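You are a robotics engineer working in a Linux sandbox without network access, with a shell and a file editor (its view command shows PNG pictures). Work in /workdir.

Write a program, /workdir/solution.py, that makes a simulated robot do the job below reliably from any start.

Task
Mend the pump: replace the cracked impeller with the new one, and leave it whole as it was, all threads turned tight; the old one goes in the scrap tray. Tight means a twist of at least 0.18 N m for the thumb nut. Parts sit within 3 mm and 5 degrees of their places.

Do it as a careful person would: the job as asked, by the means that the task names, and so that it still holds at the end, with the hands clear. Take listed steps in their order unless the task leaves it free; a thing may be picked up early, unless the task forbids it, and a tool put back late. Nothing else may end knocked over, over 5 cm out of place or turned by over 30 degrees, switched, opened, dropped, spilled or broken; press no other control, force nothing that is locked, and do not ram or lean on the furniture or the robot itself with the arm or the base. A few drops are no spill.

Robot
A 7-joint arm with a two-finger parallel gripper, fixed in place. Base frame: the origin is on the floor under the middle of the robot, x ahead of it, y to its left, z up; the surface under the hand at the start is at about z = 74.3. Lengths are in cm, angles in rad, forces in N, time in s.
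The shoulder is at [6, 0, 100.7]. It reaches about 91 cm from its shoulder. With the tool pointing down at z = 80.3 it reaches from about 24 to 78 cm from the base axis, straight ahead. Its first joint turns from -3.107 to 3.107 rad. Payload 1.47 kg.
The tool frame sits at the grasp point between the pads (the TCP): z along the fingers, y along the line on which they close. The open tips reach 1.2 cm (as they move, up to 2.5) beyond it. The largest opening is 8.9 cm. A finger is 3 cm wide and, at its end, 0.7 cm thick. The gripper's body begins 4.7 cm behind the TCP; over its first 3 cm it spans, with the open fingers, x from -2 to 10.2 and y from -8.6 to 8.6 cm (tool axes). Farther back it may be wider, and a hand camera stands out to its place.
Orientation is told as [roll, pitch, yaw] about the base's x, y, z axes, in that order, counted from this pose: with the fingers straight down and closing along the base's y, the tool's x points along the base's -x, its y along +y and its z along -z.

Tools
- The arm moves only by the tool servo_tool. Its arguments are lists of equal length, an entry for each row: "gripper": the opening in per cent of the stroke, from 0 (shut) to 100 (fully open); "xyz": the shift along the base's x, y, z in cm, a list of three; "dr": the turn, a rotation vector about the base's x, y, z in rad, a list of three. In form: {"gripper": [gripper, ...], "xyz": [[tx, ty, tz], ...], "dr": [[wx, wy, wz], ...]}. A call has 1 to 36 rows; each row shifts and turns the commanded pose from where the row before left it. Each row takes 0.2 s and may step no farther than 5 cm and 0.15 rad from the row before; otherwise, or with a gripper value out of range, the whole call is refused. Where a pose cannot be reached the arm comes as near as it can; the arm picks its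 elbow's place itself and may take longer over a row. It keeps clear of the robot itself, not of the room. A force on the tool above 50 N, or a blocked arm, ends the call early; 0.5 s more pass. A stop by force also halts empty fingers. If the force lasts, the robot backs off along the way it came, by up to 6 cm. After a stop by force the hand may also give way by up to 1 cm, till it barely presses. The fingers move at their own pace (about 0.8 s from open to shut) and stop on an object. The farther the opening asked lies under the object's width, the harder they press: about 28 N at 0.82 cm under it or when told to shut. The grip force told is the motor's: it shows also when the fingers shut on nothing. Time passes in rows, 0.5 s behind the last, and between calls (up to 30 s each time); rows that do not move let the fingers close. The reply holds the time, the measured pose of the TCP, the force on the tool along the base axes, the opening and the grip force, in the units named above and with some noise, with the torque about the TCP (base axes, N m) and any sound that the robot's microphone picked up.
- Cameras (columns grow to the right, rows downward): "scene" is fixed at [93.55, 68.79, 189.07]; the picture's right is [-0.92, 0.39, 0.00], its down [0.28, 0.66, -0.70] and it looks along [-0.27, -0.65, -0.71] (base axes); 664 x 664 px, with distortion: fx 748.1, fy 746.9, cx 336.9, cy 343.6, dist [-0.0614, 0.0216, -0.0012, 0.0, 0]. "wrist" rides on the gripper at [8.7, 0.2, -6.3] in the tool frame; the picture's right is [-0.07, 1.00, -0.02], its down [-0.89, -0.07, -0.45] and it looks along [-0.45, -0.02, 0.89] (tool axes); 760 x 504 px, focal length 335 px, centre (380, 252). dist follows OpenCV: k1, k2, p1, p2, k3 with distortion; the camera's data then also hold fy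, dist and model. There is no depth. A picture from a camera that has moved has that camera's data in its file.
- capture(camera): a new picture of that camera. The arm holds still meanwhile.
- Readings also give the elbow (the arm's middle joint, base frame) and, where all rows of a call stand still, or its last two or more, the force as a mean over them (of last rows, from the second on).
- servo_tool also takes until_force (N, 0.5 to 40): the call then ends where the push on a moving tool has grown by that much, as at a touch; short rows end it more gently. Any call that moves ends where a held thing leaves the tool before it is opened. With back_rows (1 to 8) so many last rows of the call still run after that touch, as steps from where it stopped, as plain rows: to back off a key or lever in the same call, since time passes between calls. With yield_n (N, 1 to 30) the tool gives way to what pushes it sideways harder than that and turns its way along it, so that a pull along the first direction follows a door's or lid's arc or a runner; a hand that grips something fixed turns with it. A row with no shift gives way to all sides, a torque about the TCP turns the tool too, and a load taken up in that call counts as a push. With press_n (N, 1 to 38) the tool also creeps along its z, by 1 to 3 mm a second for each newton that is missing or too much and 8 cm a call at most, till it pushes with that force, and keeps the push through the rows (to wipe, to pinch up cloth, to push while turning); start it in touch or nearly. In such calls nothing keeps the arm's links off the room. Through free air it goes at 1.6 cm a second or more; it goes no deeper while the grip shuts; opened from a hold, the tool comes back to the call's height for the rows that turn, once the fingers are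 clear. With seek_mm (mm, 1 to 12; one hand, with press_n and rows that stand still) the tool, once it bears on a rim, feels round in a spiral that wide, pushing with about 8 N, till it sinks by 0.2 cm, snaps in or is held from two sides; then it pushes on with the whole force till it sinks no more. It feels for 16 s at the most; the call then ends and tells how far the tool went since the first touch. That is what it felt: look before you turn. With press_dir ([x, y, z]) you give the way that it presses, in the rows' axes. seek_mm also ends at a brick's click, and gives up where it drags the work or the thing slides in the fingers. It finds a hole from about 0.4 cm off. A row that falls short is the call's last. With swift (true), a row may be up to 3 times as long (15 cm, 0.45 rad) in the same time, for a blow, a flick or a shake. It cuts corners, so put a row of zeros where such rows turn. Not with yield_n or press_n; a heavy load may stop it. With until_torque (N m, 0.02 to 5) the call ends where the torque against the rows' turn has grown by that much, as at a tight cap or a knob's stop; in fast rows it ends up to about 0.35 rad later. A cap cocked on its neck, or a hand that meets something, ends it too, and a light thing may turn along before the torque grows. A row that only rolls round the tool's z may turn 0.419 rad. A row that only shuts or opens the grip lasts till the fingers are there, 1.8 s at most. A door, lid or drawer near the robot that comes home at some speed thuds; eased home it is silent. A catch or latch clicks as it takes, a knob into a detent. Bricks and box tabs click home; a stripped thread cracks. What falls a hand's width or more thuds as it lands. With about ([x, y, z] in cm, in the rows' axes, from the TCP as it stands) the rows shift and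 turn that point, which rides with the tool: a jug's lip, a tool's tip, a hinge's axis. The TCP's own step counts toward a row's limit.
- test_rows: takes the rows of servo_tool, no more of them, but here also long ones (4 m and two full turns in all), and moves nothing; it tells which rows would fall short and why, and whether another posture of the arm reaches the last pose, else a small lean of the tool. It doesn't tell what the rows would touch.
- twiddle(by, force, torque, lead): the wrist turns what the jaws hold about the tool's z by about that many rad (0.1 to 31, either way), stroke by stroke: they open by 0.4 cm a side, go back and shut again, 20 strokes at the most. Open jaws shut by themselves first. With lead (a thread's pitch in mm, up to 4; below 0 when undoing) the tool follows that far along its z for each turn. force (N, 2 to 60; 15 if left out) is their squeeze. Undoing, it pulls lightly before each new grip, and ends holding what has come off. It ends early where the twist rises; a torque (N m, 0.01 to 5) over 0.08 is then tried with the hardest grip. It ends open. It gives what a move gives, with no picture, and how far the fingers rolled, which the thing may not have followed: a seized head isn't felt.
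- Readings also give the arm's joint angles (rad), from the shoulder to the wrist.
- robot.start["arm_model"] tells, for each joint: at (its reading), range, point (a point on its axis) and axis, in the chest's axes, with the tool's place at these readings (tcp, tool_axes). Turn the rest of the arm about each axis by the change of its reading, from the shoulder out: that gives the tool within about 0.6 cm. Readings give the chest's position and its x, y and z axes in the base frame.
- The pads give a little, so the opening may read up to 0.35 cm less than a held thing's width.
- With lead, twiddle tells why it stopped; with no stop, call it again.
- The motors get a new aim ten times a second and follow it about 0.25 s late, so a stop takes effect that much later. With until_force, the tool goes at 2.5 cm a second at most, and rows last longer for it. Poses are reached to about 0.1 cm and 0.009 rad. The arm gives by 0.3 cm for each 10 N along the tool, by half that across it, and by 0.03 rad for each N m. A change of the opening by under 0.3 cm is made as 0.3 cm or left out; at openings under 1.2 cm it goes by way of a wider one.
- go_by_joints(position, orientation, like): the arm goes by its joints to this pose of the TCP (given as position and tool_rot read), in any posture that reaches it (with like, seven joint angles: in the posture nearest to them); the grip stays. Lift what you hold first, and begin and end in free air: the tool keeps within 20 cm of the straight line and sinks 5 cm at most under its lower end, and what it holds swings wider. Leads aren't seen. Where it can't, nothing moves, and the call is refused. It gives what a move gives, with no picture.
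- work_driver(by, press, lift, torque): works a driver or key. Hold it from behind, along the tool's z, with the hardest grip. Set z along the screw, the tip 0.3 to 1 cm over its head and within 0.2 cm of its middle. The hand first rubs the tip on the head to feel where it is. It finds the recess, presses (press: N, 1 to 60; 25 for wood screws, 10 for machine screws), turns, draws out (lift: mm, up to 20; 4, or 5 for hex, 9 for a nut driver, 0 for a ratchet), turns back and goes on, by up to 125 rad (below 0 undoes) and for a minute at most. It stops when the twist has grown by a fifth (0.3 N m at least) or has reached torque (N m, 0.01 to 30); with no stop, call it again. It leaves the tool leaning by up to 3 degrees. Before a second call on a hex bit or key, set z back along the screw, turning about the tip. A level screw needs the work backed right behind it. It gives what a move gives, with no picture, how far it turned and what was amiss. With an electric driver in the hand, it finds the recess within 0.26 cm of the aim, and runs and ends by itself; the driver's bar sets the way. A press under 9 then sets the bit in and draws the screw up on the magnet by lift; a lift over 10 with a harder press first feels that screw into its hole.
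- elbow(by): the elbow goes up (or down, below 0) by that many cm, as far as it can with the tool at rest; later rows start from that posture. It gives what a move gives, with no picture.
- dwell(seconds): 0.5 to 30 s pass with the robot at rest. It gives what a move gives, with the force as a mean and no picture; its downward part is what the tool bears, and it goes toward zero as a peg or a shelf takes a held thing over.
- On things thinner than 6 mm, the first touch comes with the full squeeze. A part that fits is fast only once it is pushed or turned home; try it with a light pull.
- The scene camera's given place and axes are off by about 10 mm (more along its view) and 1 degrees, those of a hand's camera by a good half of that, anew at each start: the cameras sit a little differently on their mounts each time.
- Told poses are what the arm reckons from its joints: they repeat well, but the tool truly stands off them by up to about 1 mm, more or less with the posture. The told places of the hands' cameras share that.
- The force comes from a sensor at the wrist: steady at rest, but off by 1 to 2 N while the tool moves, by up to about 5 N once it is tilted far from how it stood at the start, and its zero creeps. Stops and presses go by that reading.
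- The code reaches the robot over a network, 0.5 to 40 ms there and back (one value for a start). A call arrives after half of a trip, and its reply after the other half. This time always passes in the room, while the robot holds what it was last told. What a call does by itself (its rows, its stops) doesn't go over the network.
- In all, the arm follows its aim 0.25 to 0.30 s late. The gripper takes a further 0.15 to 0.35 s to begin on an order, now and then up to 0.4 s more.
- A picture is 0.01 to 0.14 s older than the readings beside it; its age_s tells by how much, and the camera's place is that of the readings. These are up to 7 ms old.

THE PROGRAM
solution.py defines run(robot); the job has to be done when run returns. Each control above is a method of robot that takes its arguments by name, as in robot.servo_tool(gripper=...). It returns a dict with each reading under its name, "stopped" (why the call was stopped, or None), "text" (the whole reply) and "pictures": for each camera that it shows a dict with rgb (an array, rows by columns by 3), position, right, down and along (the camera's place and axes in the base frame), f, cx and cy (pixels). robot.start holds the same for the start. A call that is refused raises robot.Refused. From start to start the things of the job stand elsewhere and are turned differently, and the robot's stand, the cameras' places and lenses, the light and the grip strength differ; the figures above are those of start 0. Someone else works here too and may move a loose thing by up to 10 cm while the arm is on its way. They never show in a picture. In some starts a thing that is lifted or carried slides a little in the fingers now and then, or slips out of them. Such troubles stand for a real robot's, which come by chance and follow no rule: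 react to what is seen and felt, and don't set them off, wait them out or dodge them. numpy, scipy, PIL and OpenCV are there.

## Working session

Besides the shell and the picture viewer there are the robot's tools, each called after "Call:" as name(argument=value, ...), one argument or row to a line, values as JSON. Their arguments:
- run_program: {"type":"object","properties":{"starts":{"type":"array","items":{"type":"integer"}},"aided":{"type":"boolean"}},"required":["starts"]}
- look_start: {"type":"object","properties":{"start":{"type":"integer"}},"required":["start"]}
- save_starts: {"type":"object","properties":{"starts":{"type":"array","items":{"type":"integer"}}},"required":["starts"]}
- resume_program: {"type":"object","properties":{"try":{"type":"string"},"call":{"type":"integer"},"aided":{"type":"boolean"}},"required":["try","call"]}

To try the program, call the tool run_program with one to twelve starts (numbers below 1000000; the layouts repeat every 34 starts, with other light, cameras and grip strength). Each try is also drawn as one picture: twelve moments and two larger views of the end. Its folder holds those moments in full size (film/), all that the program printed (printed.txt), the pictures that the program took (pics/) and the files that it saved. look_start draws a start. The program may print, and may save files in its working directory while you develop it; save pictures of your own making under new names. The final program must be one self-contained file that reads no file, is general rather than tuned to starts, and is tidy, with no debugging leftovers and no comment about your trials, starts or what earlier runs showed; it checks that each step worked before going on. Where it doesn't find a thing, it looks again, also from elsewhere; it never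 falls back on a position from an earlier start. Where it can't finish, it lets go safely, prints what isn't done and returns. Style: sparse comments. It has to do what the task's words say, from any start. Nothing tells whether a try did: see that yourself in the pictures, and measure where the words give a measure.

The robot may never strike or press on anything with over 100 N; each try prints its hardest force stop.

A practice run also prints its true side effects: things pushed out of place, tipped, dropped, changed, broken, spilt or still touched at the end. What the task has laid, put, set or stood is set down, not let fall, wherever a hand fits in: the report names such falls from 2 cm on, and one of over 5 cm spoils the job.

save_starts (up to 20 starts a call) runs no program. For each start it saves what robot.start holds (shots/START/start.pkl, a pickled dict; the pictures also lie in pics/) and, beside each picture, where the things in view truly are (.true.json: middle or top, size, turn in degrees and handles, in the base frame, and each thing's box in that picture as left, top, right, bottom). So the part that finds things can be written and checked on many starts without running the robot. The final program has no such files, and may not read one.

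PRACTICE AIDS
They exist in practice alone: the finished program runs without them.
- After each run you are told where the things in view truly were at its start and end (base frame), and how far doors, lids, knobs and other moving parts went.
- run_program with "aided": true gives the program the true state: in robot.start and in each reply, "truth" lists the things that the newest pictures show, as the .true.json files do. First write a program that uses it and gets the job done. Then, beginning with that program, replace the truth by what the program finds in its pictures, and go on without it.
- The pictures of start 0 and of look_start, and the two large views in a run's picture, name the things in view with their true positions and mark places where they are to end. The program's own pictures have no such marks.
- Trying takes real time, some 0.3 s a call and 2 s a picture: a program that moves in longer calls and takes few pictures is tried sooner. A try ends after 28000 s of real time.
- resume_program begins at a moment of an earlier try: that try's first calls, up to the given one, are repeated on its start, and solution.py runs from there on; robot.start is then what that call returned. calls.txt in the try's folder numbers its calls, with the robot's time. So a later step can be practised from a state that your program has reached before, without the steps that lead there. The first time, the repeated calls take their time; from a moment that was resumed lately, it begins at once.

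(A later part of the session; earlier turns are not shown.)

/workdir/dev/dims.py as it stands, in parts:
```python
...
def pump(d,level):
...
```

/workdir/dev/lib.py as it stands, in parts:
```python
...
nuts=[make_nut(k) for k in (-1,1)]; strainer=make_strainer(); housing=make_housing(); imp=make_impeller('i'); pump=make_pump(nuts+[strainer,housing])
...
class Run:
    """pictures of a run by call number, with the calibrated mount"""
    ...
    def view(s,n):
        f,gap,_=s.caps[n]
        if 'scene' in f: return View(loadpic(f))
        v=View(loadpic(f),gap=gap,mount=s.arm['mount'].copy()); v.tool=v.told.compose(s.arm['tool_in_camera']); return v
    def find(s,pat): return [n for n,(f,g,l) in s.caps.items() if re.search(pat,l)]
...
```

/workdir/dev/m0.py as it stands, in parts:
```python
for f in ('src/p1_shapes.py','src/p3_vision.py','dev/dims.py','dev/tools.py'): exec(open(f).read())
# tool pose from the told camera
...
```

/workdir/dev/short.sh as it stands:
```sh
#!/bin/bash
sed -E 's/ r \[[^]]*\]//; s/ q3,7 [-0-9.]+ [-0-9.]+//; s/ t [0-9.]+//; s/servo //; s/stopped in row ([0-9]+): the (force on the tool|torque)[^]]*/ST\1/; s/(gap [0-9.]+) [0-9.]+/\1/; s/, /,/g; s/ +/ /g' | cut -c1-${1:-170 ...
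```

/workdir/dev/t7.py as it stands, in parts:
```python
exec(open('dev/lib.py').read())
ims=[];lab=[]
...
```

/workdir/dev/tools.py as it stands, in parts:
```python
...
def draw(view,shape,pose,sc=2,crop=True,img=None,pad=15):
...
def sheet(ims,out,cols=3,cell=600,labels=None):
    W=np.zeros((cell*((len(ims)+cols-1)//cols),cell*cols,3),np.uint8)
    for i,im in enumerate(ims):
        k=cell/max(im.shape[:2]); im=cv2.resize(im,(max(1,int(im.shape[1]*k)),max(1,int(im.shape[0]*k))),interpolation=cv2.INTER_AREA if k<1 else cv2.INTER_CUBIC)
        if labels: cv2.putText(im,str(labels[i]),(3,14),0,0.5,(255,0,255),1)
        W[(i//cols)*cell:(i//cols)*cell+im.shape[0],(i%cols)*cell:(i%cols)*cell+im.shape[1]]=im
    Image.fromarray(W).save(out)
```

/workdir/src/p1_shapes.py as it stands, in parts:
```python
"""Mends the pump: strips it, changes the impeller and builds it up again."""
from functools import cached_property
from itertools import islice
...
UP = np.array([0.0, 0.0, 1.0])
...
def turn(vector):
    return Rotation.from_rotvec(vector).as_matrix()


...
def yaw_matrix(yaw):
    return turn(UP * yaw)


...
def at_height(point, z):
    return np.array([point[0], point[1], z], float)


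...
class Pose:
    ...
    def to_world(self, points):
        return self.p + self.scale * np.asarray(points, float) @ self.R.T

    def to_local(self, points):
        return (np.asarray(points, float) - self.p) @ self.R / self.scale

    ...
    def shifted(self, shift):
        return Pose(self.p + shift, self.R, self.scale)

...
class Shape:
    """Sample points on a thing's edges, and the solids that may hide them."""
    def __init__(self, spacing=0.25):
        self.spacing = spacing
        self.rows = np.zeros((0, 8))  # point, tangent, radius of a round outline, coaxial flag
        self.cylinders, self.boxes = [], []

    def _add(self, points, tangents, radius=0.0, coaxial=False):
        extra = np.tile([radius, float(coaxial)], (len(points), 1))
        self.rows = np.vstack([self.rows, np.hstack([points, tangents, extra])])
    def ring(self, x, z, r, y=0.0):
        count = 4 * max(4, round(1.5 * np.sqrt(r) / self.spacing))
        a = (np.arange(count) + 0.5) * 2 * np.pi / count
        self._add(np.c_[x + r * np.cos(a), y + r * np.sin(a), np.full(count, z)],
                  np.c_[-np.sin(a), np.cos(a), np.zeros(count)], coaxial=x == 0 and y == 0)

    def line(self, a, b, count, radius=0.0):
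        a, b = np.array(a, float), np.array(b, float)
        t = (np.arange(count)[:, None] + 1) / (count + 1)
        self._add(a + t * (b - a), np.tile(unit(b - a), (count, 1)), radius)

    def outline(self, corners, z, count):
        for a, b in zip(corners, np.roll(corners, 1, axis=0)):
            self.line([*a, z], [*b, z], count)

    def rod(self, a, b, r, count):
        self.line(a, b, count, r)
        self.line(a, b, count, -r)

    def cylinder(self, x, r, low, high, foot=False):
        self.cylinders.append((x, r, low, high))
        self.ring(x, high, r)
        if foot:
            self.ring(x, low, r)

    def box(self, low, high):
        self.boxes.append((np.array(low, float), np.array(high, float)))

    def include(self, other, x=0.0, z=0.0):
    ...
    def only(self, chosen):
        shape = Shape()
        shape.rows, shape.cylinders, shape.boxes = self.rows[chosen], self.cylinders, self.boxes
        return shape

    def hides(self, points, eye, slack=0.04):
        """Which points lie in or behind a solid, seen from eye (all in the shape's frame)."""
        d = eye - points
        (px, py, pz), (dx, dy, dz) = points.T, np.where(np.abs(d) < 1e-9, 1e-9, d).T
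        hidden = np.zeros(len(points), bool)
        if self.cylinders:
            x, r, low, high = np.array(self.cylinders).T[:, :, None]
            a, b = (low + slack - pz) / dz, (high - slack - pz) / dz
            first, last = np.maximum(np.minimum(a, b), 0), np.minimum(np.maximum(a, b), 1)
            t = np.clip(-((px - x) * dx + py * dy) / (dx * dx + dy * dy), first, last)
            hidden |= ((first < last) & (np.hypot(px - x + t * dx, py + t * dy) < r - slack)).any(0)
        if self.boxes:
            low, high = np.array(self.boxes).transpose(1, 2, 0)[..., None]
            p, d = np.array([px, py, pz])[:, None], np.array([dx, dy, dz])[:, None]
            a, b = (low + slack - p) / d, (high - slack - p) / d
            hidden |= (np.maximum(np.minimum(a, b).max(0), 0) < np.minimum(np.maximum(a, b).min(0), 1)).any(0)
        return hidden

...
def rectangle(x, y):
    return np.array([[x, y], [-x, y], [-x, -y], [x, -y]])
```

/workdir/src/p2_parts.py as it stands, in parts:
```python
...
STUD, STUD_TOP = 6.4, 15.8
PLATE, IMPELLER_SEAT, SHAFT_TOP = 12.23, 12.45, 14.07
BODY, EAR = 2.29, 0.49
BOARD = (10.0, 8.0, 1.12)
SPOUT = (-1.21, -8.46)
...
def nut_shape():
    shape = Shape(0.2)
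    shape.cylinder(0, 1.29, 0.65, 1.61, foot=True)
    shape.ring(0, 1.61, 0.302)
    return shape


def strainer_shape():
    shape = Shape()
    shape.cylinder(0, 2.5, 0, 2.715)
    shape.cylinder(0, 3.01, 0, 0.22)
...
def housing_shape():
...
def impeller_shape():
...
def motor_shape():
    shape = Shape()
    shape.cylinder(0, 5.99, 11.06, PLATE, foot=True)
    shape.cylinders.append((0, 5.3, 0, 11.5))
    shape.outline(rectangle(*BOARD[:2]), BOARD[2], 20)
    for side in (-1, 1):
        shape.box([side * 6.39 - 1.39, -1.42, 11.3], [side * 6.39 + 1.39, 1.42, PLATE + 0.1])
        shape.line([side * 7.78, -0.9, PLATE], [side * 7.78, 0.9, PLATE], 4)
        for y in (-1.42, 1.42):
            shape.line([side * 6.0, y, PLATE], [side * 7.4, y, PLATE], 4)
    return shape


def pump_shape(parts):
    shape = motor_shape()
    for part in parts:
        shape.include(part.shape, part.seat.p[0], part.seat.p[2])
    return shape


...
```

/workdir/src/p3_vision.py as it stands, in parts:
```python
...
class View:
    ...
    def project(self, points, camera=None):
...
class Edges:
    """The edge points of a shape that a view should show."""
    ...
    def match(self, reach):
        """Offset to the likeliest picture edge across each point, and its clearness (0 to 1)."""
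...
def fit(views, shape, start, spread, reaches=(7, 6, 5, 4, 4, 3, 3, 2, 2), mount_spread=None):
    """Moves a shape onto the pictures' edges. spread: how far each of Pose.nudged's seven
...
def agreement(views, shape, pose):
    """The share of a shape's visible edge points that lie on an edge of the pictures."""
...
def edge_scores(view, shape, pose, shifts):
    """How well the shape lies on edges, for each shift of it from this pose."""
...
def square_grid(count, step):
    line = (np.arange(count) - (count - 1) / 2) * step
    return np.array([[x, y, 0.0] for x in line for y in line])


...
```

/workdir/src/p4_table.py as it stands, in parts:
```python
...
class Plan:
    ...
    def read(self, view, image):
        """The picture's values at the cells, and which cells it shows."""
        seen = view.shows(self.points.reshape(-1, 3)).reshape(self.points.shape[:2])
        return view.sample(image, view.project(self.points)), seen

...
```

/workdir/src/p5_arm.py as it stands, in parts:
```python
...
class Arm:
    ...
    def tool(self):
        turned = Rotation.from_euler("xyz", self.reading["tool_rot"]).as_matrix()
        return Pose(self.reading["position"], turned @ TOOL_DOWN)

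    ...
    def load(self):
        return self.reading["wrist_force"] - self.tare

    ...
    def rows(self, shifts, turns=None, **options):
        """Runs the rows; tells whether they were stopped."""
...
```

Call:
run_program(
  starts=[0,2,4,8,9,11,12,14,16,17,18,25],
  aided=true,
)

```text
start 0: the program ran to its end; ended at 485 s after 267 calls; force stops 0; side effects: sump impeller old was dropped, not set down; sump nut0 was dropped, not set down; sump nut1 was dropped, not set down; sump strainer was dropped, not set down; sump housing was dropped, not set down; picture: runs/021_start0/film.png
truly, at the start (base frame, cm): new impeller middle [24.9, -33.9, 75.6], turned 53.0 degrees; pump housing middle [58.3, -28.2, 89.0], turned -133.0 degrees; pump strainer middle [60.0, -29.8, 90.9], turned -133.0 degrees; thumb nut middle [64.7, -24.9, 90.9], turned -133.0 degrees; thumb nut middle [55.4, -34.6, 90.9], turned -133.0 degrees; sump scrap top [41.4, -40.6, 74.7], turned -129.0 degrees; scrap tray middle [41.4, -40.6, 75.5], turned -129.0 degrees
truly, at the end (base frame, cm): new impeller middle [60.3, -1.3, 75.6], turned 44.0 degrees; pump housing middle [71.7, -8.3, 76.9], turned -100.0 degrees; pump strainer middle [50.6, -11.8, 75.7], turned -134.0 degrees; thumb nut middle [78.7, -8.6, 75.1], turned 37.0 degrees; thumb nut middle [69.4, -17.8, 75.6], turned 94.0 degrees; cracked impeller middle [65.0, 3.4, 75.6], turned -153.0 degrees; white round brick middle [78.1, 18.4, 75.4], turned 26.0 degrees; green round brick middle [88.4, 11.8, 75.4], turned -89.0 degrees; white two-by-four brick middle [87.5, 18.1, 75.4], turned -163.0 degrees; black two-by-four brick middle [83.4, 30.9, 75.4], turned 46.0 degrees; blue two-by-two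 brick middle [89.9, 25.4, 75.4], turned -136.0 degrees; red two-by-two sloped brick middle [98.9, 16.3, 75.4], turned 79.0 degrees; leaflet middle [95.5, -24.8, 87.0], turned -143.0 degrees

start 2: the program ran to its end; ended at 403 s after 222 calls; force stops 0; side effects: sump impeller old was dropped, not set down; picture: runs/021_start2/film.png
truly, at the start (base frame, cm): new impeller middle [12.0, -47.8, 75.7], turned 136.0 degrees; pump housing middle [37.1, -45.2, 88.0], turned -142.0 degrees; pump strainer middle [38.4, -46.9, 89.8], turned -142.0 degrees; thumb nut middle [43.3, -43.1, 89.7], turned -142.0 degrees; thumb nut middle [33.5, -50.7, 89.7], turned -142.0 degrees; sump scrap top [17.4, -62.4, 74.9], turned -128.0 degrees; scrap tray middle [17.4, -62.4, 75.7], turned -128.0 degrees
truly, at the end (base frame, cm):

start 4: the program ran to its end; ended at 413 s after 234 calls; force stops 0; side effects: sump impeller old was dropped, not set down; picture: runs/021_start4/film.png
truly, at the start (base frame, cm): new impeller middle [22.7, -49.1, 76.2], turned 107.0 degrees; pump housing middle [35.0, -55.7, 88.4], turned -148.0 degrees; pump strainer middle [36.2, -57.5, 90.1], turned -148.0 degrees; thumb nut middle [41.4, -54.4, 90.0], turned -148.0 degrees; thumb nut middle [31.0, -60.7, 90.0], turned -148.0 degrees; sump scrap top [24.4, -75.5, 75.4], turned -158.0 degrees
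truly, at the end (base frame, cm):

start 8: the program ran to its end; ended at 389 s after 216 calls; force stops 0; side effects: sump impeller old was dropped, not set down; sump housing was dropped, not set down; sump nut0 was dropped, not set down; sump nut1 was dropped, not set down; picture: runs/021_start8/film.png
truly, at the start (base frame, cm): new impeller middle [37.7, -36.3, 75.1], turned -86.0 degrees; pump housing middle [54.6, -41.4, 88.4], turned -141.0 degrees; pump strainer middle [56.1, -43.2, 90.2], turned -141.0 degrees; thumb nut middle [61.2, -39.0, 90.2], turned -141.0 degrees; thumb nut middle [51.0, -47.4, 90.2], turned -141.0 degrees; sump scrap top [38.7, -54.7, 74.1], turned -162.0 degrees
truly, at the end (base frame, cm):

start 9: the program ran to its end; ended at 521 s after 289 calls; force stops 0; side effects: sump impeller old was dropped, not set down; picture: runs/021_start9/film.png
truly, at the start (base frame, cm): new impeller middle [26.2, -23.0, 75.6], turned 137.0 degrees; pump housing middle [44.4, -31.5, 88.3], turned -130.0 degrees; pump strainer middle [46.1, -32.9, 90.1], turned -130.0 degrees; thumb nut middle [50.2, -28.0, 90.0], turned -130.0 degrees; thumb nut middle [42.1, -37.8, 90.0], turned -130.0 degrees; sump scrap top [32.3, -50.7, 74.7], turned 33.0 degrees
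truly, at the end (base frame, cm): new impeller middle [72.8, -9.1, 75.9], turned 147.0 degrees; pump housing middle [56.4, -12.6, 76.2], turned -119.0 degrees; pump strainer middle [42.8, -10.6, 75.7], turned -130.0 degrees; thumb nut middle [70.6, -21.9, 75.6], turned -54.0 degrees; thumb nut middle [66.1, -24.3, 75.1], turned 8.0 degrees; cracked impeller middle [68.3, -5.0, 75.6], turned -130.0 degrees; sump scrap top [32.3, -50.7, 74.7], turned 33.0 degrees; green round brick middle [70.1, 14.4, 75.5], turned -148.0 degrees; white two-by-four brick middle [64.0, 14.3, 75.5], turned -74.0 degrees; leaflet middle [75.0, -34.7, 87.6], turned -135.0 degrees; white round brick middle [59.1, 20.6, 75.5], turned 84.0 degrees; blue two-by-two brick middle [73.7, 25.2, 75.5], turned -130.0 degrees

start 11: the program ran to its end; ended at 326 s after 174 calls; force stops 0; side effects: none; picture: runs/021_start11/film.png
truly, at the start (base frame, cm): new impeller middle [39.0, -45.3, 74.7], turned 134.0 degrees; pump housing middle [53.6, -39.1, 86.7], turned -127.0 degrees; pump strainer middle [55.3, -40.3, 88.4], turned -127.0 degrees; thumb nut middle [58.9, -35.5, 88.3], turned -127.0 degrees; thumb nut middle [51.7, -45.1, 88.3], turned -127.0 degrees; sump scrap top [43.2, -61.0, 73.9], turned -125.0 degrees
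truly, at the end (base frame, cm): 
TROUBLE the new impeller slipped from the fingers

start 12: the program ran to its end; ended at 439 s after 239 calls; force stops 0; side effects: sump nut0 on the floor; sump impeller old was dropped, not set down; sump nut0 was dropped, not set down; sump housing was dropped, not set down; sump nut1 was dropped, not set down; sump strainer was dropped, not set down; picture: runs/021_start12/film.png
truly, at the start (base frame, cm): new impeller middle [10.2, -40.3, 74.4], turned -124.0 degrees; pump housing middle [30.3, -48.1, 88.1], turned -150.0 degrees; pump strainer middle [31.5, -50.2, 90.1], turned -150.0 degrees; thumb nut middle [37.4, -46.7, 90.0], turned -150.0 degrees; thumb nut middle [25.5, -53.6, 90.0], turned -150.0 degrees; sump scrap top [17.0, -62.9, 73.4], turned 126.0 degrees; scrap tray middle [17.0, -62.9, 74.3], turned 126.0 degrees
truly, at the end (base frame, cm):

start 14: the program ran to its end; ended at 449 s after 244 calls; force stops 0; side effects: sump impeller old was dropped, not set down; picture: runs/021_start14/film.png
truly, at the start (base frame, cm): new impeller middle [29.7, -36.9, 75.6], turned 32.0 degrees; pump housing middle [52.3, -24.7, 88.2], turned -131.0 degrees; pump strainer middle [53.9, -26.1, 90.0], turned -131.0 degrees; thumb nut middle [58.1, -21.4, 89.9], turned -131.0 degrees; thumb nut middle [49.8, -30.9, 89.9], turned -131.0 degrees; sump scrap top [40.1, -44.9, 74.7], turned 40.0 degrees
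truly, at the end (base frame, cm):

start 16: the program ran to its end; ended at 512 s after 270 calls; force stops 0; side effects: sump impeller old was dropped, not set down; sump nut1 was dropped, not set down; sump strainer was dropped, not set down; sump housing was dropped, not set down; sump nut0 was dropped, not set down; picture: runs/021_start16/film.png
truly, at the start (base frame, cm): new impeller middle [48.2, -30.5, 75.8], turned -129.0 degrees; pump housing middle [62.3, -25.1, 89.4], turned -122.0 degrees; pump strainer middle [64.3, -26.4, 91.3], turned -122.0 degrees; thumb nut middle [67.9, -20.6, 91.2], turned -122.0 degrees; thumb nut middle [60.7, -32.1, 91.2], turned -122.0 degrees; sump scrap top [61.4, -49.9, 74.8], turned 129.0 degrees
truly, at the end (base frame, cm): new impeller middle [47.0, -34.4, 75.8], turned 128.0 degrees; pump housing middle [69.4, -3.9, 76.4], turned -137.0 degrees; pump strainer middle [52.9, -11.8, 75.8], turned -75.0 degrees; thumb nut middle [92.4, 19.7, 75.2], turned -34.0 degrees; thumb nut middle [65.1, -12.9, 75.9], turned 142.0 degrees; cracked impeller middle [36.3, -44.1, 76.1], turned -78.0 degrees; sump scrap top [61.4, -49.9, 74.8], turned 129.0 degrees; scrap tray middle [61.4, -49.9, 75.6], turned 129.0 degrees

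start 17: the program ran to its end; ended at 423 s after 228 calls; force stops 0; side effects: none; picture: runs/021_start17/film.png
truly, at the start (base frame, cm): new impeller middle [46.8, -27.3, 75.8], turned -142.0 degrees; pump housing middle [59.2, -28.2, 89.3], turned -125.0 degrees; pump strainer middle [61.1, -29.5, 91.2], turned -125.0 degrees; thumb nut middle [65.0, -24.0, 91.2], turned -125.0 degrees; thumb nut middle [57.2, -35.1, 91.2], turned -125.0 degrees; sump scrap top [44.9, -47.9, 74.8], turned -97.0 degrees
truly, at the end (base frame, cm): new impeller middle [66.4, 2.3, 75.8], turned 75.0 degrees; pump housing middle [59.2, -28.2, 89.3], turned -125.0 degrees; pump strainer middle [61.0, -29.5, 91.2], turned -126.0 degrees; thumb nut middle [75.3, -15.8, 75.3], turned 2.0 degrees; thumb nut middle [61.9, -7.8, 75.3], turned -13.0 degrees; sump scrap top [44.9, -47.9, 74.8], turned -97.0 degrees; leaflet middle [93.7, -22.5, 86.7], turned -135.0 degrees; white round brick middle [68.8, 25.0, 75.6], turned 29.0 degrees; white two-by-four brick middle [78.5, 21.7, 75.6], turned -132.0 degrees; green round brick middle [83.4, 18.5, 75.6], turned -100.0 degrees
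TROUBLE the strainer slipped from the fingers

start 18: the program ran to its end; ended at 514 s after 279 calls; force stops 0; side effects: sump impeller old was dropped, not set down; sump nut1 was dropped, not set down; sump nut0 was dropped, not set down; sump housing was dropped, not set down; sump strainer was dropped, not set down; picture: runs/021_start18/film.png
truly, at the start (base frame, cm): new impeller middle [31.3, -29.4, 74.9], turned -97.0 degrees; pump housing middle [48.2, -38.3, 88.4], turned -136.0 degrees; pump strainer middle [49.8, -40.0, 90.3], turned -136.0 degrees; thumb nut middle [54.7, -35.3, 90.2], turned -136.0 degrees; thumb nut middle [45.0, -44.8, 90.2], turned -136.0 degrees; sump scrap top [35.1, -58.0, 73.9], turned -130.0 degrees
truly, at the end (base frame, cm): new impeller middle [60.2, -6.1, 75.1], turned -171.0 degrees; pump housing middle [63.5, -21.9, 75.4], turned -129.0 degrees; pump strainer middle [51.9, -20.9, 74.9], turned -113.0 degrees; thumb nut middle [75.6, -14.7, 74.3], turned 140.0 degrees; thumb nut middle [48.5, -13.6, 74.3], turned 120.0 degrees; cracked impeller middle [69.0, -10.5, 74.9], turned -135.0 degrees; green round brick middle [79.8, 2.4, 74.6], turned -109.0 degrees; white two-by-four brick middle [76.2, 8.2, 74.6], turned -133.0 degrees; white round brick middle [66.3, 10.2, 74.6], turned 45.0 degrees; red two-by-two sloped brick middle [87.8, 2.4, 74.6], turned -3.0 degrees; leaflet middle [84.3, -40.8, 85.9], turned -124.0 degrees

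start 25: the program ran to its end; ended at 431 s after 238 calls; force stops 0; side effects: sump impeller old was dropped, not set down; picture: runs/021_start25/film.png
truly, at the start (base frame, cm): new impeller middle [43.5, -49.8, 74.4], turned -6.0 degrees; pump housing middle [57.0, -31.9, 86.2], turned -128.0 degrees; pump strainer middle [58.6, -33.2, 87.9], turned -128.0 degrees; thumb nut middle [62.2, -28.5, 87.8], turned -128.0 degrees; thumb nut middle [55.0, -37.9, 87.8], turned -128.0 degrees; sump scrap top [54.9, -58.9, 73.6], turned -114.0 degrees
truly, at the end (base frame, cm):
```

```bash
cd /workdir && cat > /tmp/a.py <<'E'
import json,glob,numpy as np
for d in sorted(glob.glob('runs/021_*')):
    j=json.load(open(d+'/rest.json')); o=[]
    for t in j['things']:
        k=[p for n,p in j['drops'] if n in t['name']]
        if not k or 'goal' in t['name']: continue
        c=np.array(t['centre']); o.append('%s t%d d%.0f r%.0f'%(t['name'].replace('pump ','').replace('thumb ','')[:3],t.get('tilt',-1),np.hypot(*(c-k[0])[:2]),np.hypot(c[0]-6,c[1])))
    print(d[9:],' | '.join(sorted(o)))
E
python /tmp/a.py; grep -B3 -A1 "left the tool" runs/021_start1[17]/log.txt | dev/short.sh 200 | cut -d'#' -f2-
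```

```text
start0 cra t0 d0 r59 | hou t11 d2 r66 | new t0 d0 r54 | nut t180 d8 r73 | nut t90 d8 r66 | str t0 d3 r46
start11 
start12 
start14 
start16 cra t145 d8 r54 | hou t0 d2 r64 | new t0 d3 r54 | nut t0 d31 r89 | nut t145 d11 r60 | str t0 d1 r48
start17 new t0 d0 r60 | nut t180 d8 r71 | nut t180 d9 r56
start18 cra t0 d1 r64 | hou t0 d2 r62 | new t151 d7 r55 | nut t0 d18 r45 | nut t180 d14 r71 | str t0 d5 r50
start2 
start25 
start4 
start8 
start9 cra t0 d1 r63 | hou t0 d2 r52 | new t145 d10 r67 | nut t180 d13 r65 | nut t90 d15 r68 | str t0 d1 r38
153 1 [0.0,0.0,0.0,0.0] p [39.05,-45.19,77.59] F [-0.2,-0.6,0.2] T 0.01 gap 1.68 
154 3 [0.0,0.0,2.0,0.0] p [39.05,-45.16,79.56] F [-0.3,-0.6,-0.2] T 0.01 gap 1.68 
155 7 [0.0,0.0,17.16,-0.0] p [39.06,-45.2,96.73] F [-0.2,-0.7,-0.2] T 0.01 gap 1.68 
156 go_by 0 {'sition': [46.21,-22.18,96.72]} p [46.28,-23.37,96.86] F [0.4,-0.5,0.1] T 0.01 gap 0.0 ['heard: thud','stopped: the held thing left the tool; the commanded pose
157 1 [0.0,0.0,0.0,0.0] p [46.21,-23.54,96.85] F [0.2,-0.6,0.1] T 0.01 gap 0.0 
--
188 9 [0.0,0.1,-2.23,-0.0] {'_force': 4} p [61.11,-29.53,93.26] F [-0.2,-0.2,0.6] T 0.03 gap 7.08 
189 1 [0.0,0.0,0.0,0.0] p [61.11,-29.53,93.27] F [-0.2,-0.1,0.7] T 0.02 gap 5.53 
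190 8 [0.0,0.0,1.96,0.0] {'_force': 25} p [61.04,-29.52,95.16] F [0.2,-0.3,-0.2] T 0.02 gap 5.53 
191 3 [0.0,0.0,4.83,-0.0] p [61.02,-29.52,100.09] F [-0.1,0.0,0.4] T 0.02 gap 4.4 ['stopped in row 3: the held thing left the tool; the commande']
192 go_by 0 {'sition': [54.48,-7.71,99.99]} p [54.47,-7.74,99.96] F [0.3,0.3,0.2] T 0.02 gap 0.0 
```

```bash
cd /workdir && head -c 600 runs/021_start2/rest.json; echo; tail -12 runs/021_start2/log.txt | dev/short.sh 120; ls runs/021_start2/pics | tail -8; cat > /tmp/a.py <<'E'
exec(open('dev/lib.py').read())
ims=[];L=[]
for s in (0,2,4,8,9,11,12,14,16,17,18,25):
    r=Run(21,s); n=r.find('round')[1]; ims.append(r.view(n).rgb[:400].copy()); L.append((s,n))
W=np.vstack([np.hstack([cv2.resize(i,(608,320),interpolation=cv2.INTER_AREA) for i in ims[k:k+3]]) for k in range(0,12,3)]); Image.fromarray(W).save('v/a.png')
E
python /tmp/a.py
```

```text
{"things": [], "drops": [["thumb nut", [52.89597766885429, -27.946020758446608, 74.49837318663914]], ["thumb nut", [52.89597766885429, -27.946020758446608, 74.49837318663914]], ["new impeller", [34.302982482578095, -28.4942269268815, 74.49837318663914]], ["strainer", [28.78259918896678, -32.79833755413274, 74.49837318663914]], ["housing", [52.89597766885429, -27.946020758446608, 74.49837318663914]], ["cracked impeller", [39.03473959138779, -24.80498924638043, 74.49837318663914]]]}
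 #215 capture
lookout
 #216 go_by 0 {'sition': [52.9,-27.95,104.5]} p [52.89,-27.9,104.52] F [-0.2,0.6,0.0] T 0.0 gap 0.0 
 #217 capture
round
 #218 go_by 0 {'sition': [52.9,-27.95,104.5]} p [52.88,-27.91,104.46] F [-0.4,0.4,0.0] T -0.01 gap 0.0 
 #219 capture
round
 #220 go_by 0 {'sition': [52.9,-27.95,104.5]} p [52.92,-27.88,104.47] F [-0.4,0.4,0.3] T -0.01 gap 0.0 
 #221 capture
round
 #222 capture
253_wrist.json
253_wrist.png
255_wrist.json
255_wrist.png
257_wrist.json
257_wrist.png
258_scene.json
258_scene.png
```

View /workdir/v/a.png

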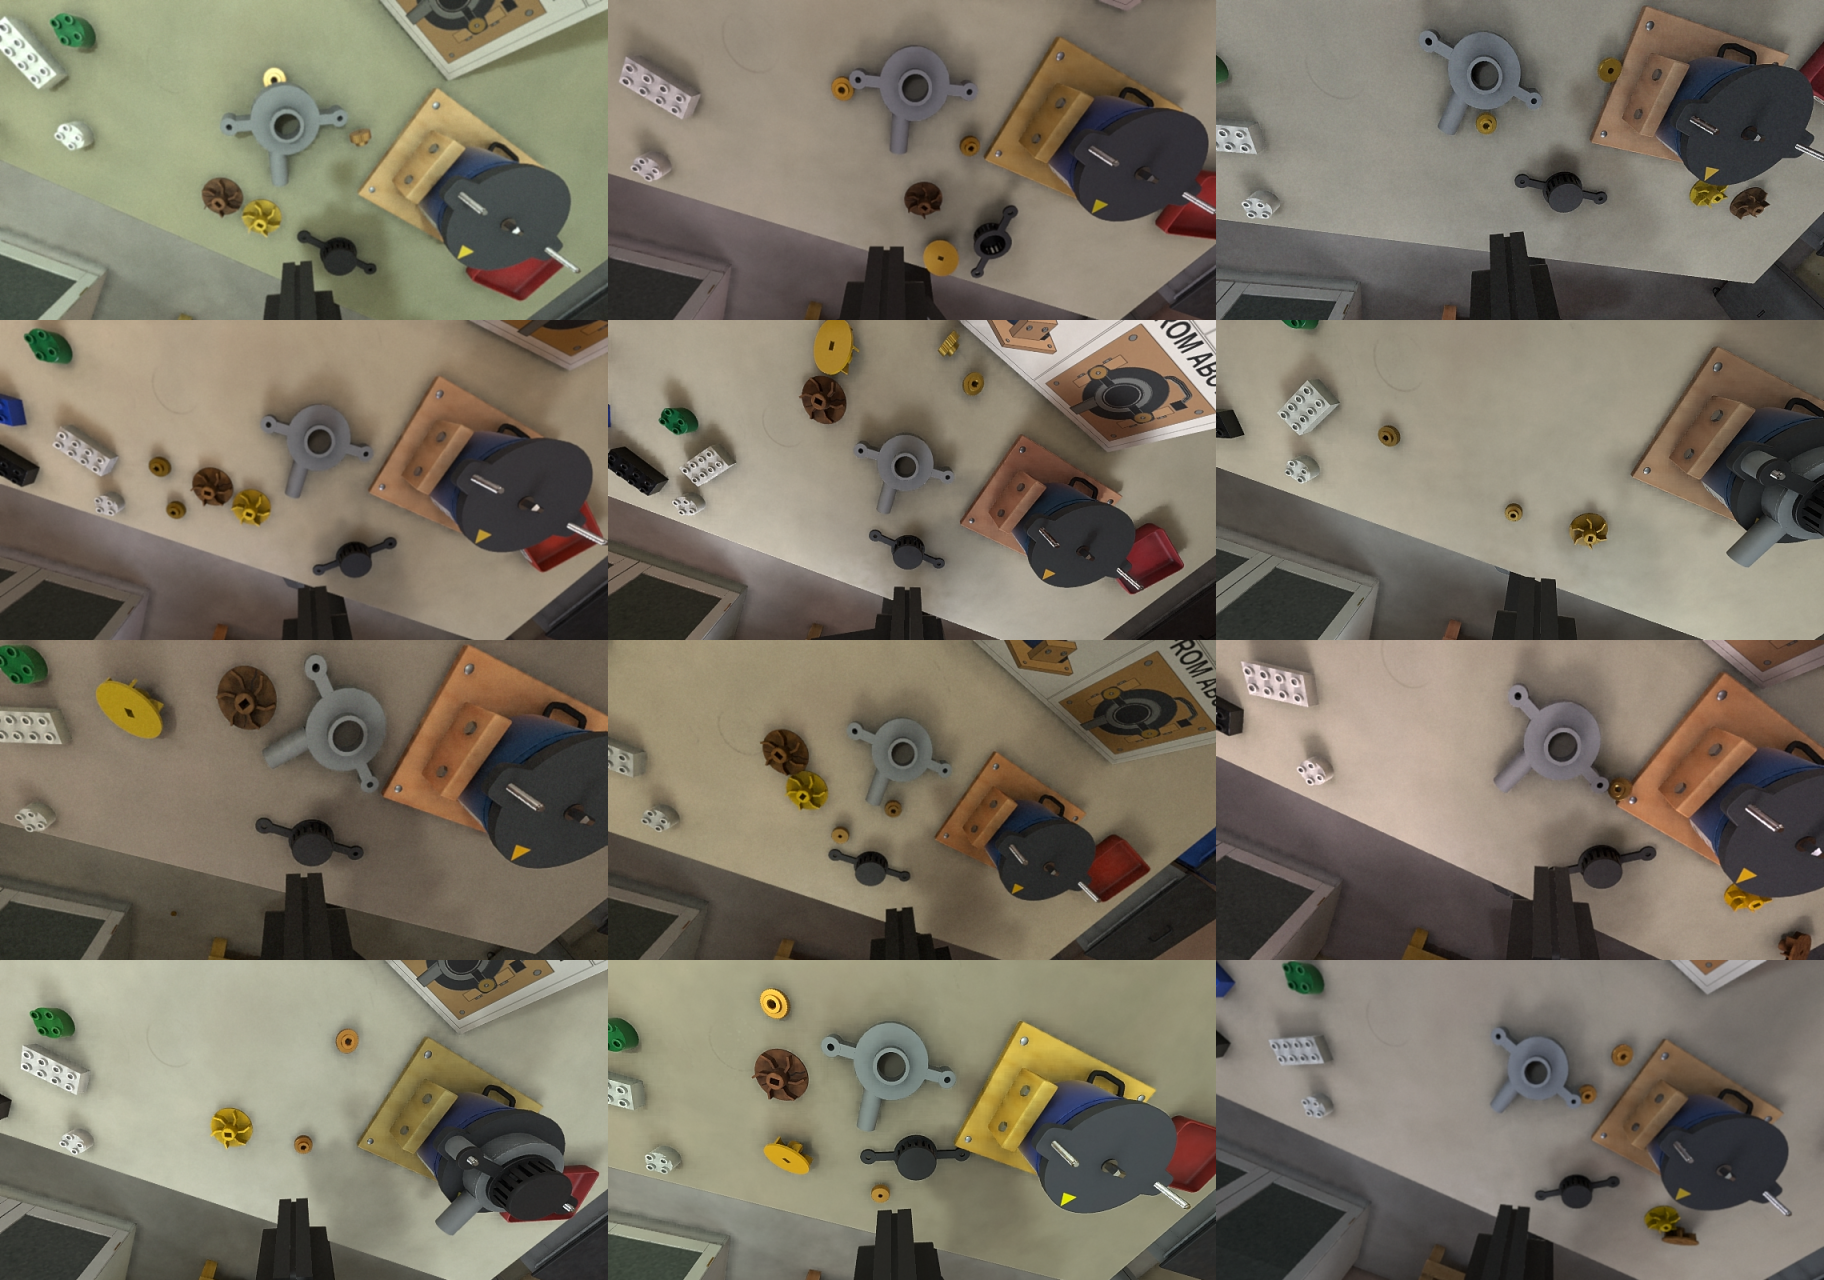

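```bash
cd /workdir && python - <<'E'
import re
s=open('src/p1_shapes.py').read()
s=s.replace('''        self.cylinders, self.boxes = [], []

    def _add''','''        self.cylinders, self.boxes = [], []
        self.solids_frame = Pose(np.zeros(3))

    def _add''')
s=s.replace('''        shape = Shape()
        shape.rows, shape.cylinders, shape.boxes = self.rows[chosen], self.cylinders, self.boxes
        return shape
''','''        shape = copy(self)
        shape.rows = self.rows[chosen]
        return shape

    def moved(self, frame):
        shape = copy(self)
        coaxial = self.rows[:, 7] * (abs(frame.R[2, 2]) > 0.999)
        shape.rows = np.c_[frame.to_world(self.rows[:, :3]), self.rows[:, 3:6] @ frame.R.T, self.rows[:, 6], coaxial]
        shape.solids_frame = frame
        return shape

    def distance(self, points):
        """Roughly how far each point is outside the solids."""
        p = self.solids_frame.to_local(points)[..., None, :]
        x, r, low, high = np.array(self.cylinders).T
        gaps = np.max([np.hypot(p[..., 0] - x, p[..., 1]) - r, low - p[..., 2], p[..., 2] - high], axis=0).min(-1)
        for low, high in self.boxes:
            gaps = np.minimum(gaps, np.maximum(low - p, p - high).max((-1, -2)))
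        return gaps
''')
s=s.replace('''        d = eye - points
        (px''','''        points, eye = self.solids_frame.to_local(points), self.solids_frame.to_local(eye)
        d = eye - points
        (px''')
s=s.replace('from functools import cached_property','from copy import copy\nfrom functools import cached_property')
open('src/p1_shapes.py','w').write(s)
E
cat > /tmp/a.py <<'E'
exec(open('dev/lib.py').read())
def boxes(bs):
    s=Shape()
    for lo,hi in bs:
        c=np.array([[lo[0],lo[1]],[hi[0],lo[1]],[hi[0],hi[1]],[lo[0],hi[1]]])
        s.outline(c,lo[2],12); s.outline(c,hi[2],12)
        for q in c: s.line([*q,lo[2]],[*q,hi[2]],10)
    return s
B=boxes([([5.4,-4.2,1.12],[7.2,4.2,6.2]),([-7.2,-4.2,1.12],[-5.4,4.2,6.2]),([-2,5,8.5],[2,8,9.5])])
ims=[]
for s,k in ((2,1),(2,0),(12,1),(18,1),(18,2),(4,2)):
    r=Run(21,s); v=r.view(r.find('round')[k]); ims.append(draw(v,B,r.pump,3,pad=30))
sheet(ims,'v/a.png',cols=3,cell=520)
E
python /tmp/a.py
```

```text
(no output)
```

View /workdir/v/a.png

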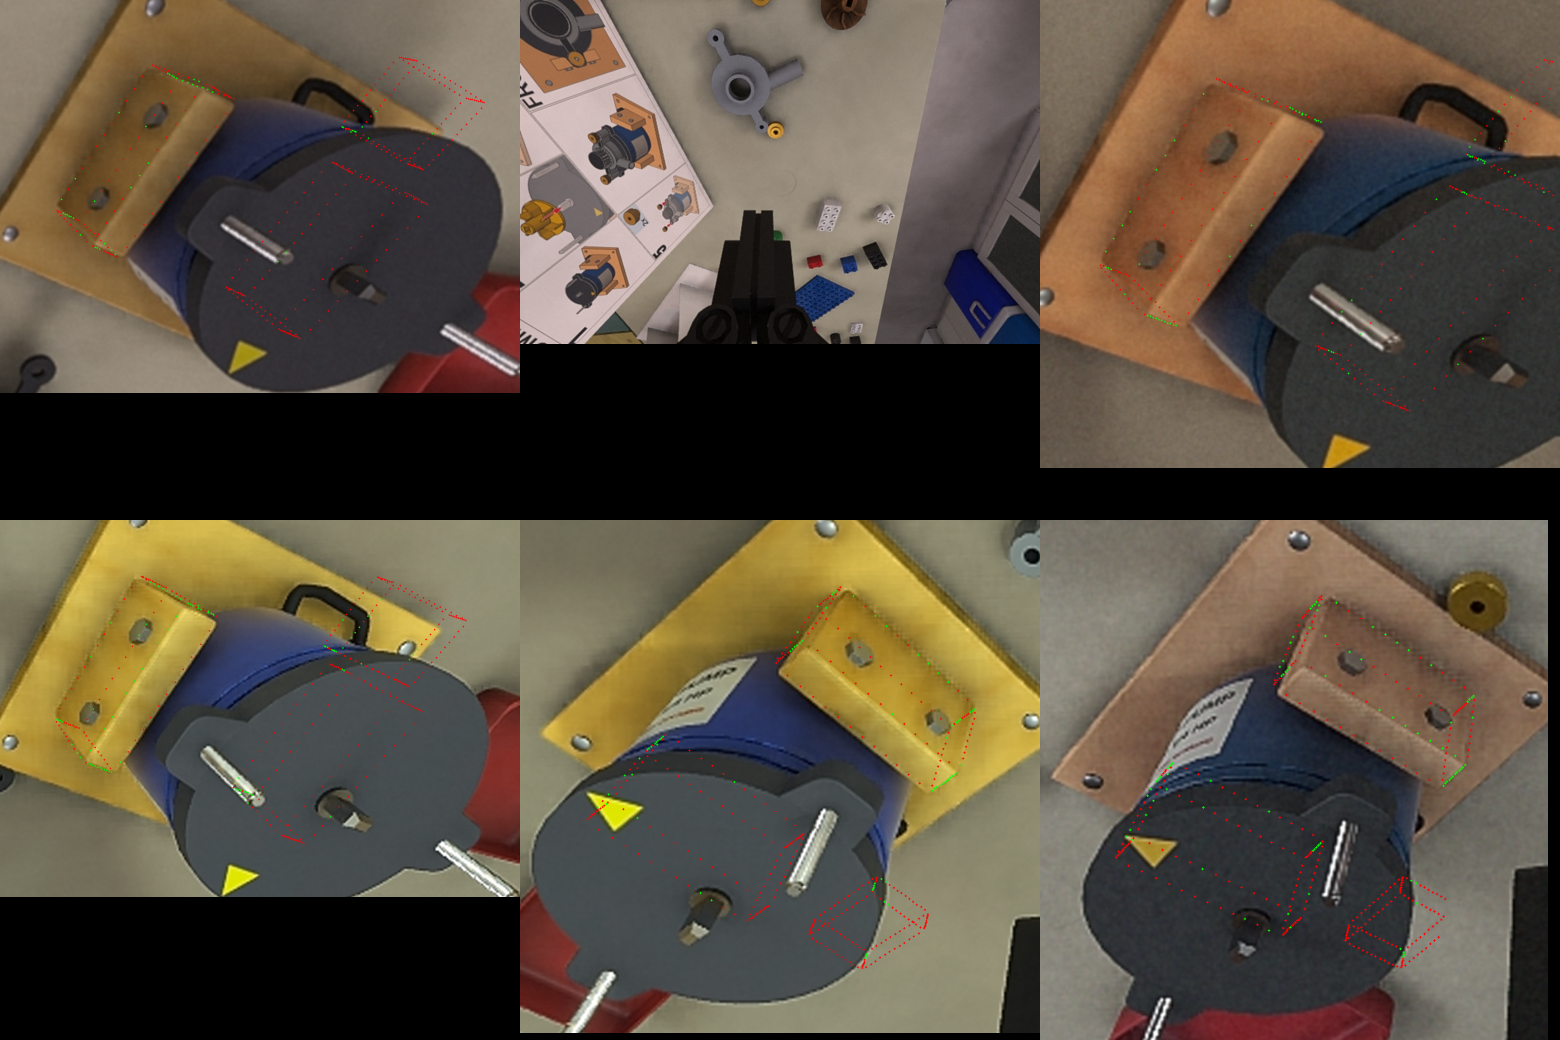

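```bash
cd /workdir && python - <<'E'
s=open('src/p2_parts.py').read()
s=s.replace('''    shape.ring(0, 1.61, 0.302)
    return shape
''','''    shape.ring(0, 1.61, 0.302)
    shape.cylinder(0, 0.7, 0, 0.65, foot=True)
    shape.ring(0, 0, 0.36)
    shape.rod(0.55 * UP, 1.71 * UP, 1.29, 4)
    shape.rod(0 * UP, 0.65 * UP, 0.7, 2)
    return shape
''')
s=s.replace('''    shape.outline(rectangle(*BOARD[:2]), BOARD[2], 20)
    for side in (-1, 1):
''','''    shape.outline(rectangle(*BOARD[:2]), BOARD[2], 20)
    shape.box([-BOARD[0], -BOARD[1], -5], BOARD)
    for side in (-1, 1):
        shape.box([side * 6.3 - 0.9, -4, 0], [side * 6.3 + 0.9, 4, 6.1])
''')
s=s[:s.index('def pump_shape')]+'''class Stance:
    """A way for a thing to rest, in an upright frame on the support under the place to grip.
    period: the turn after which it is the same; width, tips: the grip's size and the fingertips'
    height; aliases: turns that look alike; detail: picks the edge points that tell these apart."""

    def __init__(self, shape, period, width=0.0, tips=0.0, aliases=(0.0,), detail=None):
        self.shape, self.period, self.width, self.tips, self.aliases = shape, period, width, tips, aliases
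        self.detail = shape.only(detail(*shape.rows[:, :2].T)) if detail else shape
        self.height = shape.rows[:, 2].max()
        self.span = np.linalg.norm(shape.rows[:, :2], axis=1).max()
        self.tilt = self.waist = 0.0


def toppled(shape, tilt, waist, width, period=2 * np.pi, spin=0.0):
    """The stance of a thing turned about y by tilt, to be gripped round its axis at the waist."""
    turned = turn([0, tilt, 0]) @ yaw_matrix(spin)
    frame = Pose(-waist * turned[:, 2], turned)
    lift = -frame.to_world(shape.rows[:, :3])[:, 2].min()
    stance = Stance(shape.moved(frame.shifted(lift * UP)), period, width, max(lift - 0.9, 0.3))
    stance.tilt, stance.waist = tilt, lift
    return stance


class Part:
    def __init__(self, name, stances, x, z):
        self.name, self.stances, self.seat = name, stances, Pose([x, 0, z])
        self.upright = self.stance = stances[0]
        self.pose = self.in_hand = self.colour = None


def on_spout(x, y):
    return (y < -4.1) & (x == SPOUT[0])


def make_nut(side):
    shape = nut_shape()
    stances = [Stance(shape, 0.0, 2.56, 0.35), toppled(shape, np.pi, 1.13, 2.56, 0.0),
               toppled(shape, np.pi / 2, 1.13, 2.56), toppled(shape, 0.84, 1.13, 2.56)]
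    return Part("thumb nut", stances, side * STUD, PLATE + BODY + EAR)


def make_strainer():
    underside = strainer_shape()
    underside.ring(0, 0, 3.01)
    underside.ring(0, 0, 2.1)
    underside.rows[underside.rows[:, 2] == EAR, 2] = 0
    stances = [Stance(strainer_shape(), np.pi, 5.2, 1.0), toppled(underside, np.pi, 0.1, 6.0, np.pi)]
    return Part("strainer", stances, 0, PLATE + BODY)


def make_housing():
    return Part("housing", [Stance(housing_shape(), 2 * np.pi, 3.8, BODY + 0.22, (0.0, np.pi), on_spout)], 0, PLATE)


def make_impeller(name):
    shape = impeller_shape()
    rings = shape.only(shape.rows[:, 7] > 0)
    stances = [Stance(shape, np.pi, 1.83, 1.67, (0.0, np.pi / 3, -np.pi / 3), lambda x, y: np.hypot(x, y) < 0.6),
               toppled(rings, 2.56, 0.15, 5.75)]
    return Part(name, stances, 0, IMPELLER_SEAT)


def make_pump(parts):
    shape = motor_shape()
    for part in parts:
        shape.include(part.upright.shape, part.seat.p[0], part.seat.p[2])
    return Stance(shape, 2 * np.pi, aliases=(0.0, np.pi), detail=on_spout)


'''
open('src/p2_parts.py','w').write(s)
E
cat > /tmp/a.py <<'E'
exec(open('dev/lib.py').read())
ims=[];L=[]
for s in (0,9,16,17,18):
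    r=Run(21,s); T=json.load(open(r.dir+'/rest.json'))['things']
    for n in r.find('^(close|high)'):
        l=r.caps[n][2]; c=np.array(eval(l[l.index('['):])); t=[t for t in T if np.allclose(t['centre'],c)][0]
        if t['tilt']<20 or (l.startswith('high') and t['tilt']==180): continue
        part=nuts[0] if 'nut' in l else imp; v=r.view(n); res=[]
        for st in part.stances:
            best=[]
            for yaw in (np.arange(0,st.period,0.2) if st.period else [0.]):
                sh=square_grid(21,0.12); p=Pose(at_height(c,r.pump.p[2]),yaw,r.pump.scale); sc=edge_scores(v,st.shape,p,sh); best.append((sc.max(),p.shifted(sh[sc.argmax()])))
            p=max(best,key=lambda e:e[0])[1]; p=fit([v],st.shape,p,[1,1,0.1,0,0,0.2*bool(st.period),0]); res.append((agreement([v],st.shape,p),st,p))
        a,st,p=max(res,key=lambda e:e[0]); ims.append(draw(v,st.shape,p,5,pad=6)); L.append('%d %d t%d '%(s,n,t['tilt'])+' '.join('%.2f'%e[0] for e in res))
sheet(ims,'v/a.png',cols=6,cell=300,labels=L)
E
python /tmp/a.py
```

```text
(no output)
```

View /workdir/v/a.png

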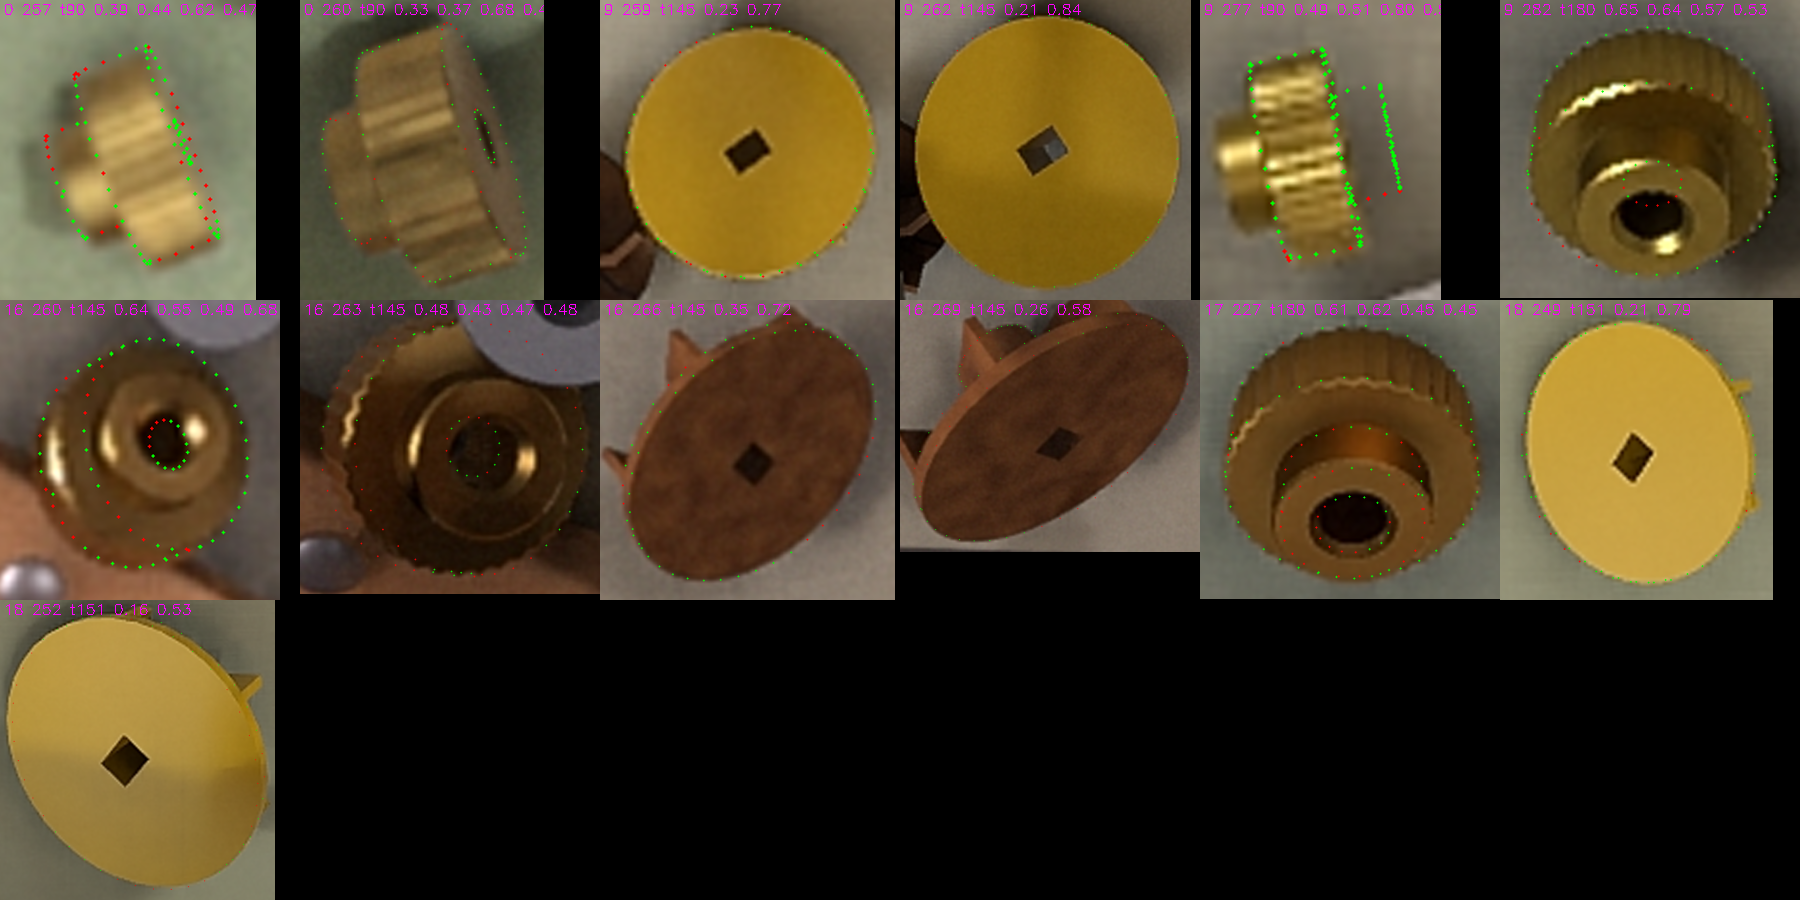

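```bash
cd /workdir && cat > dev/t9.py <<'E'
exec(open('dev/lib.py').read())
from scipy.optimize import minimize
# close views of inverted nuts
S=[]
def add(run,s,n,c=None):
    r=Run(run,s); v=r.view(n)
    if c is None: c=v.tool.p
    S.append((v,Pose(at_height(c,r.pump.p[2]),0.,r.pump.scale)))
add(21,9,282);add(21,17,227);add(20,13,212);add(20,13,219);add(17,1,85);add(17,1,318);add(17,3,151)
def shp(d):
    s=Shape(0.15); s.cylinders+=[(0,min(d[0],d[1]),d[2],d[3]),(0,d[4],d[5],d[2]+.1)]
    s.ring(0,d[2],d[0]); s.ring(0,d[3],d[1]); s.ring(0,d[5],d[4]); s.ring(0,d[7],d[6]); s.ring(0,d[9],d[8]); s.ring(0,d[11],d[10])
    return s.moved(Pose([0,0,1.61],turn([0,np.pi,0])))
d0=np.array([1.29,1.29,0.65,1.58,0.75,0.02,0.75,0.63,0.3,0.1,0.4,0.0]); d=d0.copy()
P=[]
for v,p in S:
    sh=square_grid(31,0.06); sc=edge_scores(v,shp(d),p,sh); P.append(p.shifted(sh[sc.argmax()]))
for reach in (4,3,3,2,2,2,2):
    P=[fit([v],shp(d),p,[1,1,0.02,0,0,0,0],(reach,)*2) for (v,_),p in zip(S,P)]
    A=np.eye(12)/0.03**2; b=(d0-d)/0.03**2
    for (v,_),p in zip(S,P):
        e=Edges(v,shp(d),p); o,c=e.match(reach); J=np.column_stack([((v.project(p.to_world(shp(d+1e-4*np.eye(12)[i]*1).rows[e.keep,:3]))-e.px)*e.normal).sum(1)/1e-4 for i in range(12)])
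        w=c/(1+(o/(0.35*reach))**2); A+=J.T@(J*w[:,None]); b+=J.T@(o*w)
    d+=np.linalg.solve(A,b)
print(d.round(3),[round(agreement([v],shp(d),p),2) for (v,_),p in zip(S,P)])
sheet([draw(v,shp(d),p,4,pad=6) for (v,_),p in zip(S,P)],'v/a.png',cols=4,cell=380)
E
python dev/t9.py
```

```text
[ 1.304  1.299  0.649  1.529  0.796  0.041  0.782  0.597  0.3    0.1
  0.415 -0.035] [0.82, 0.88, 0.84, 0.86, 0.88, 0.85, 0.79]
```

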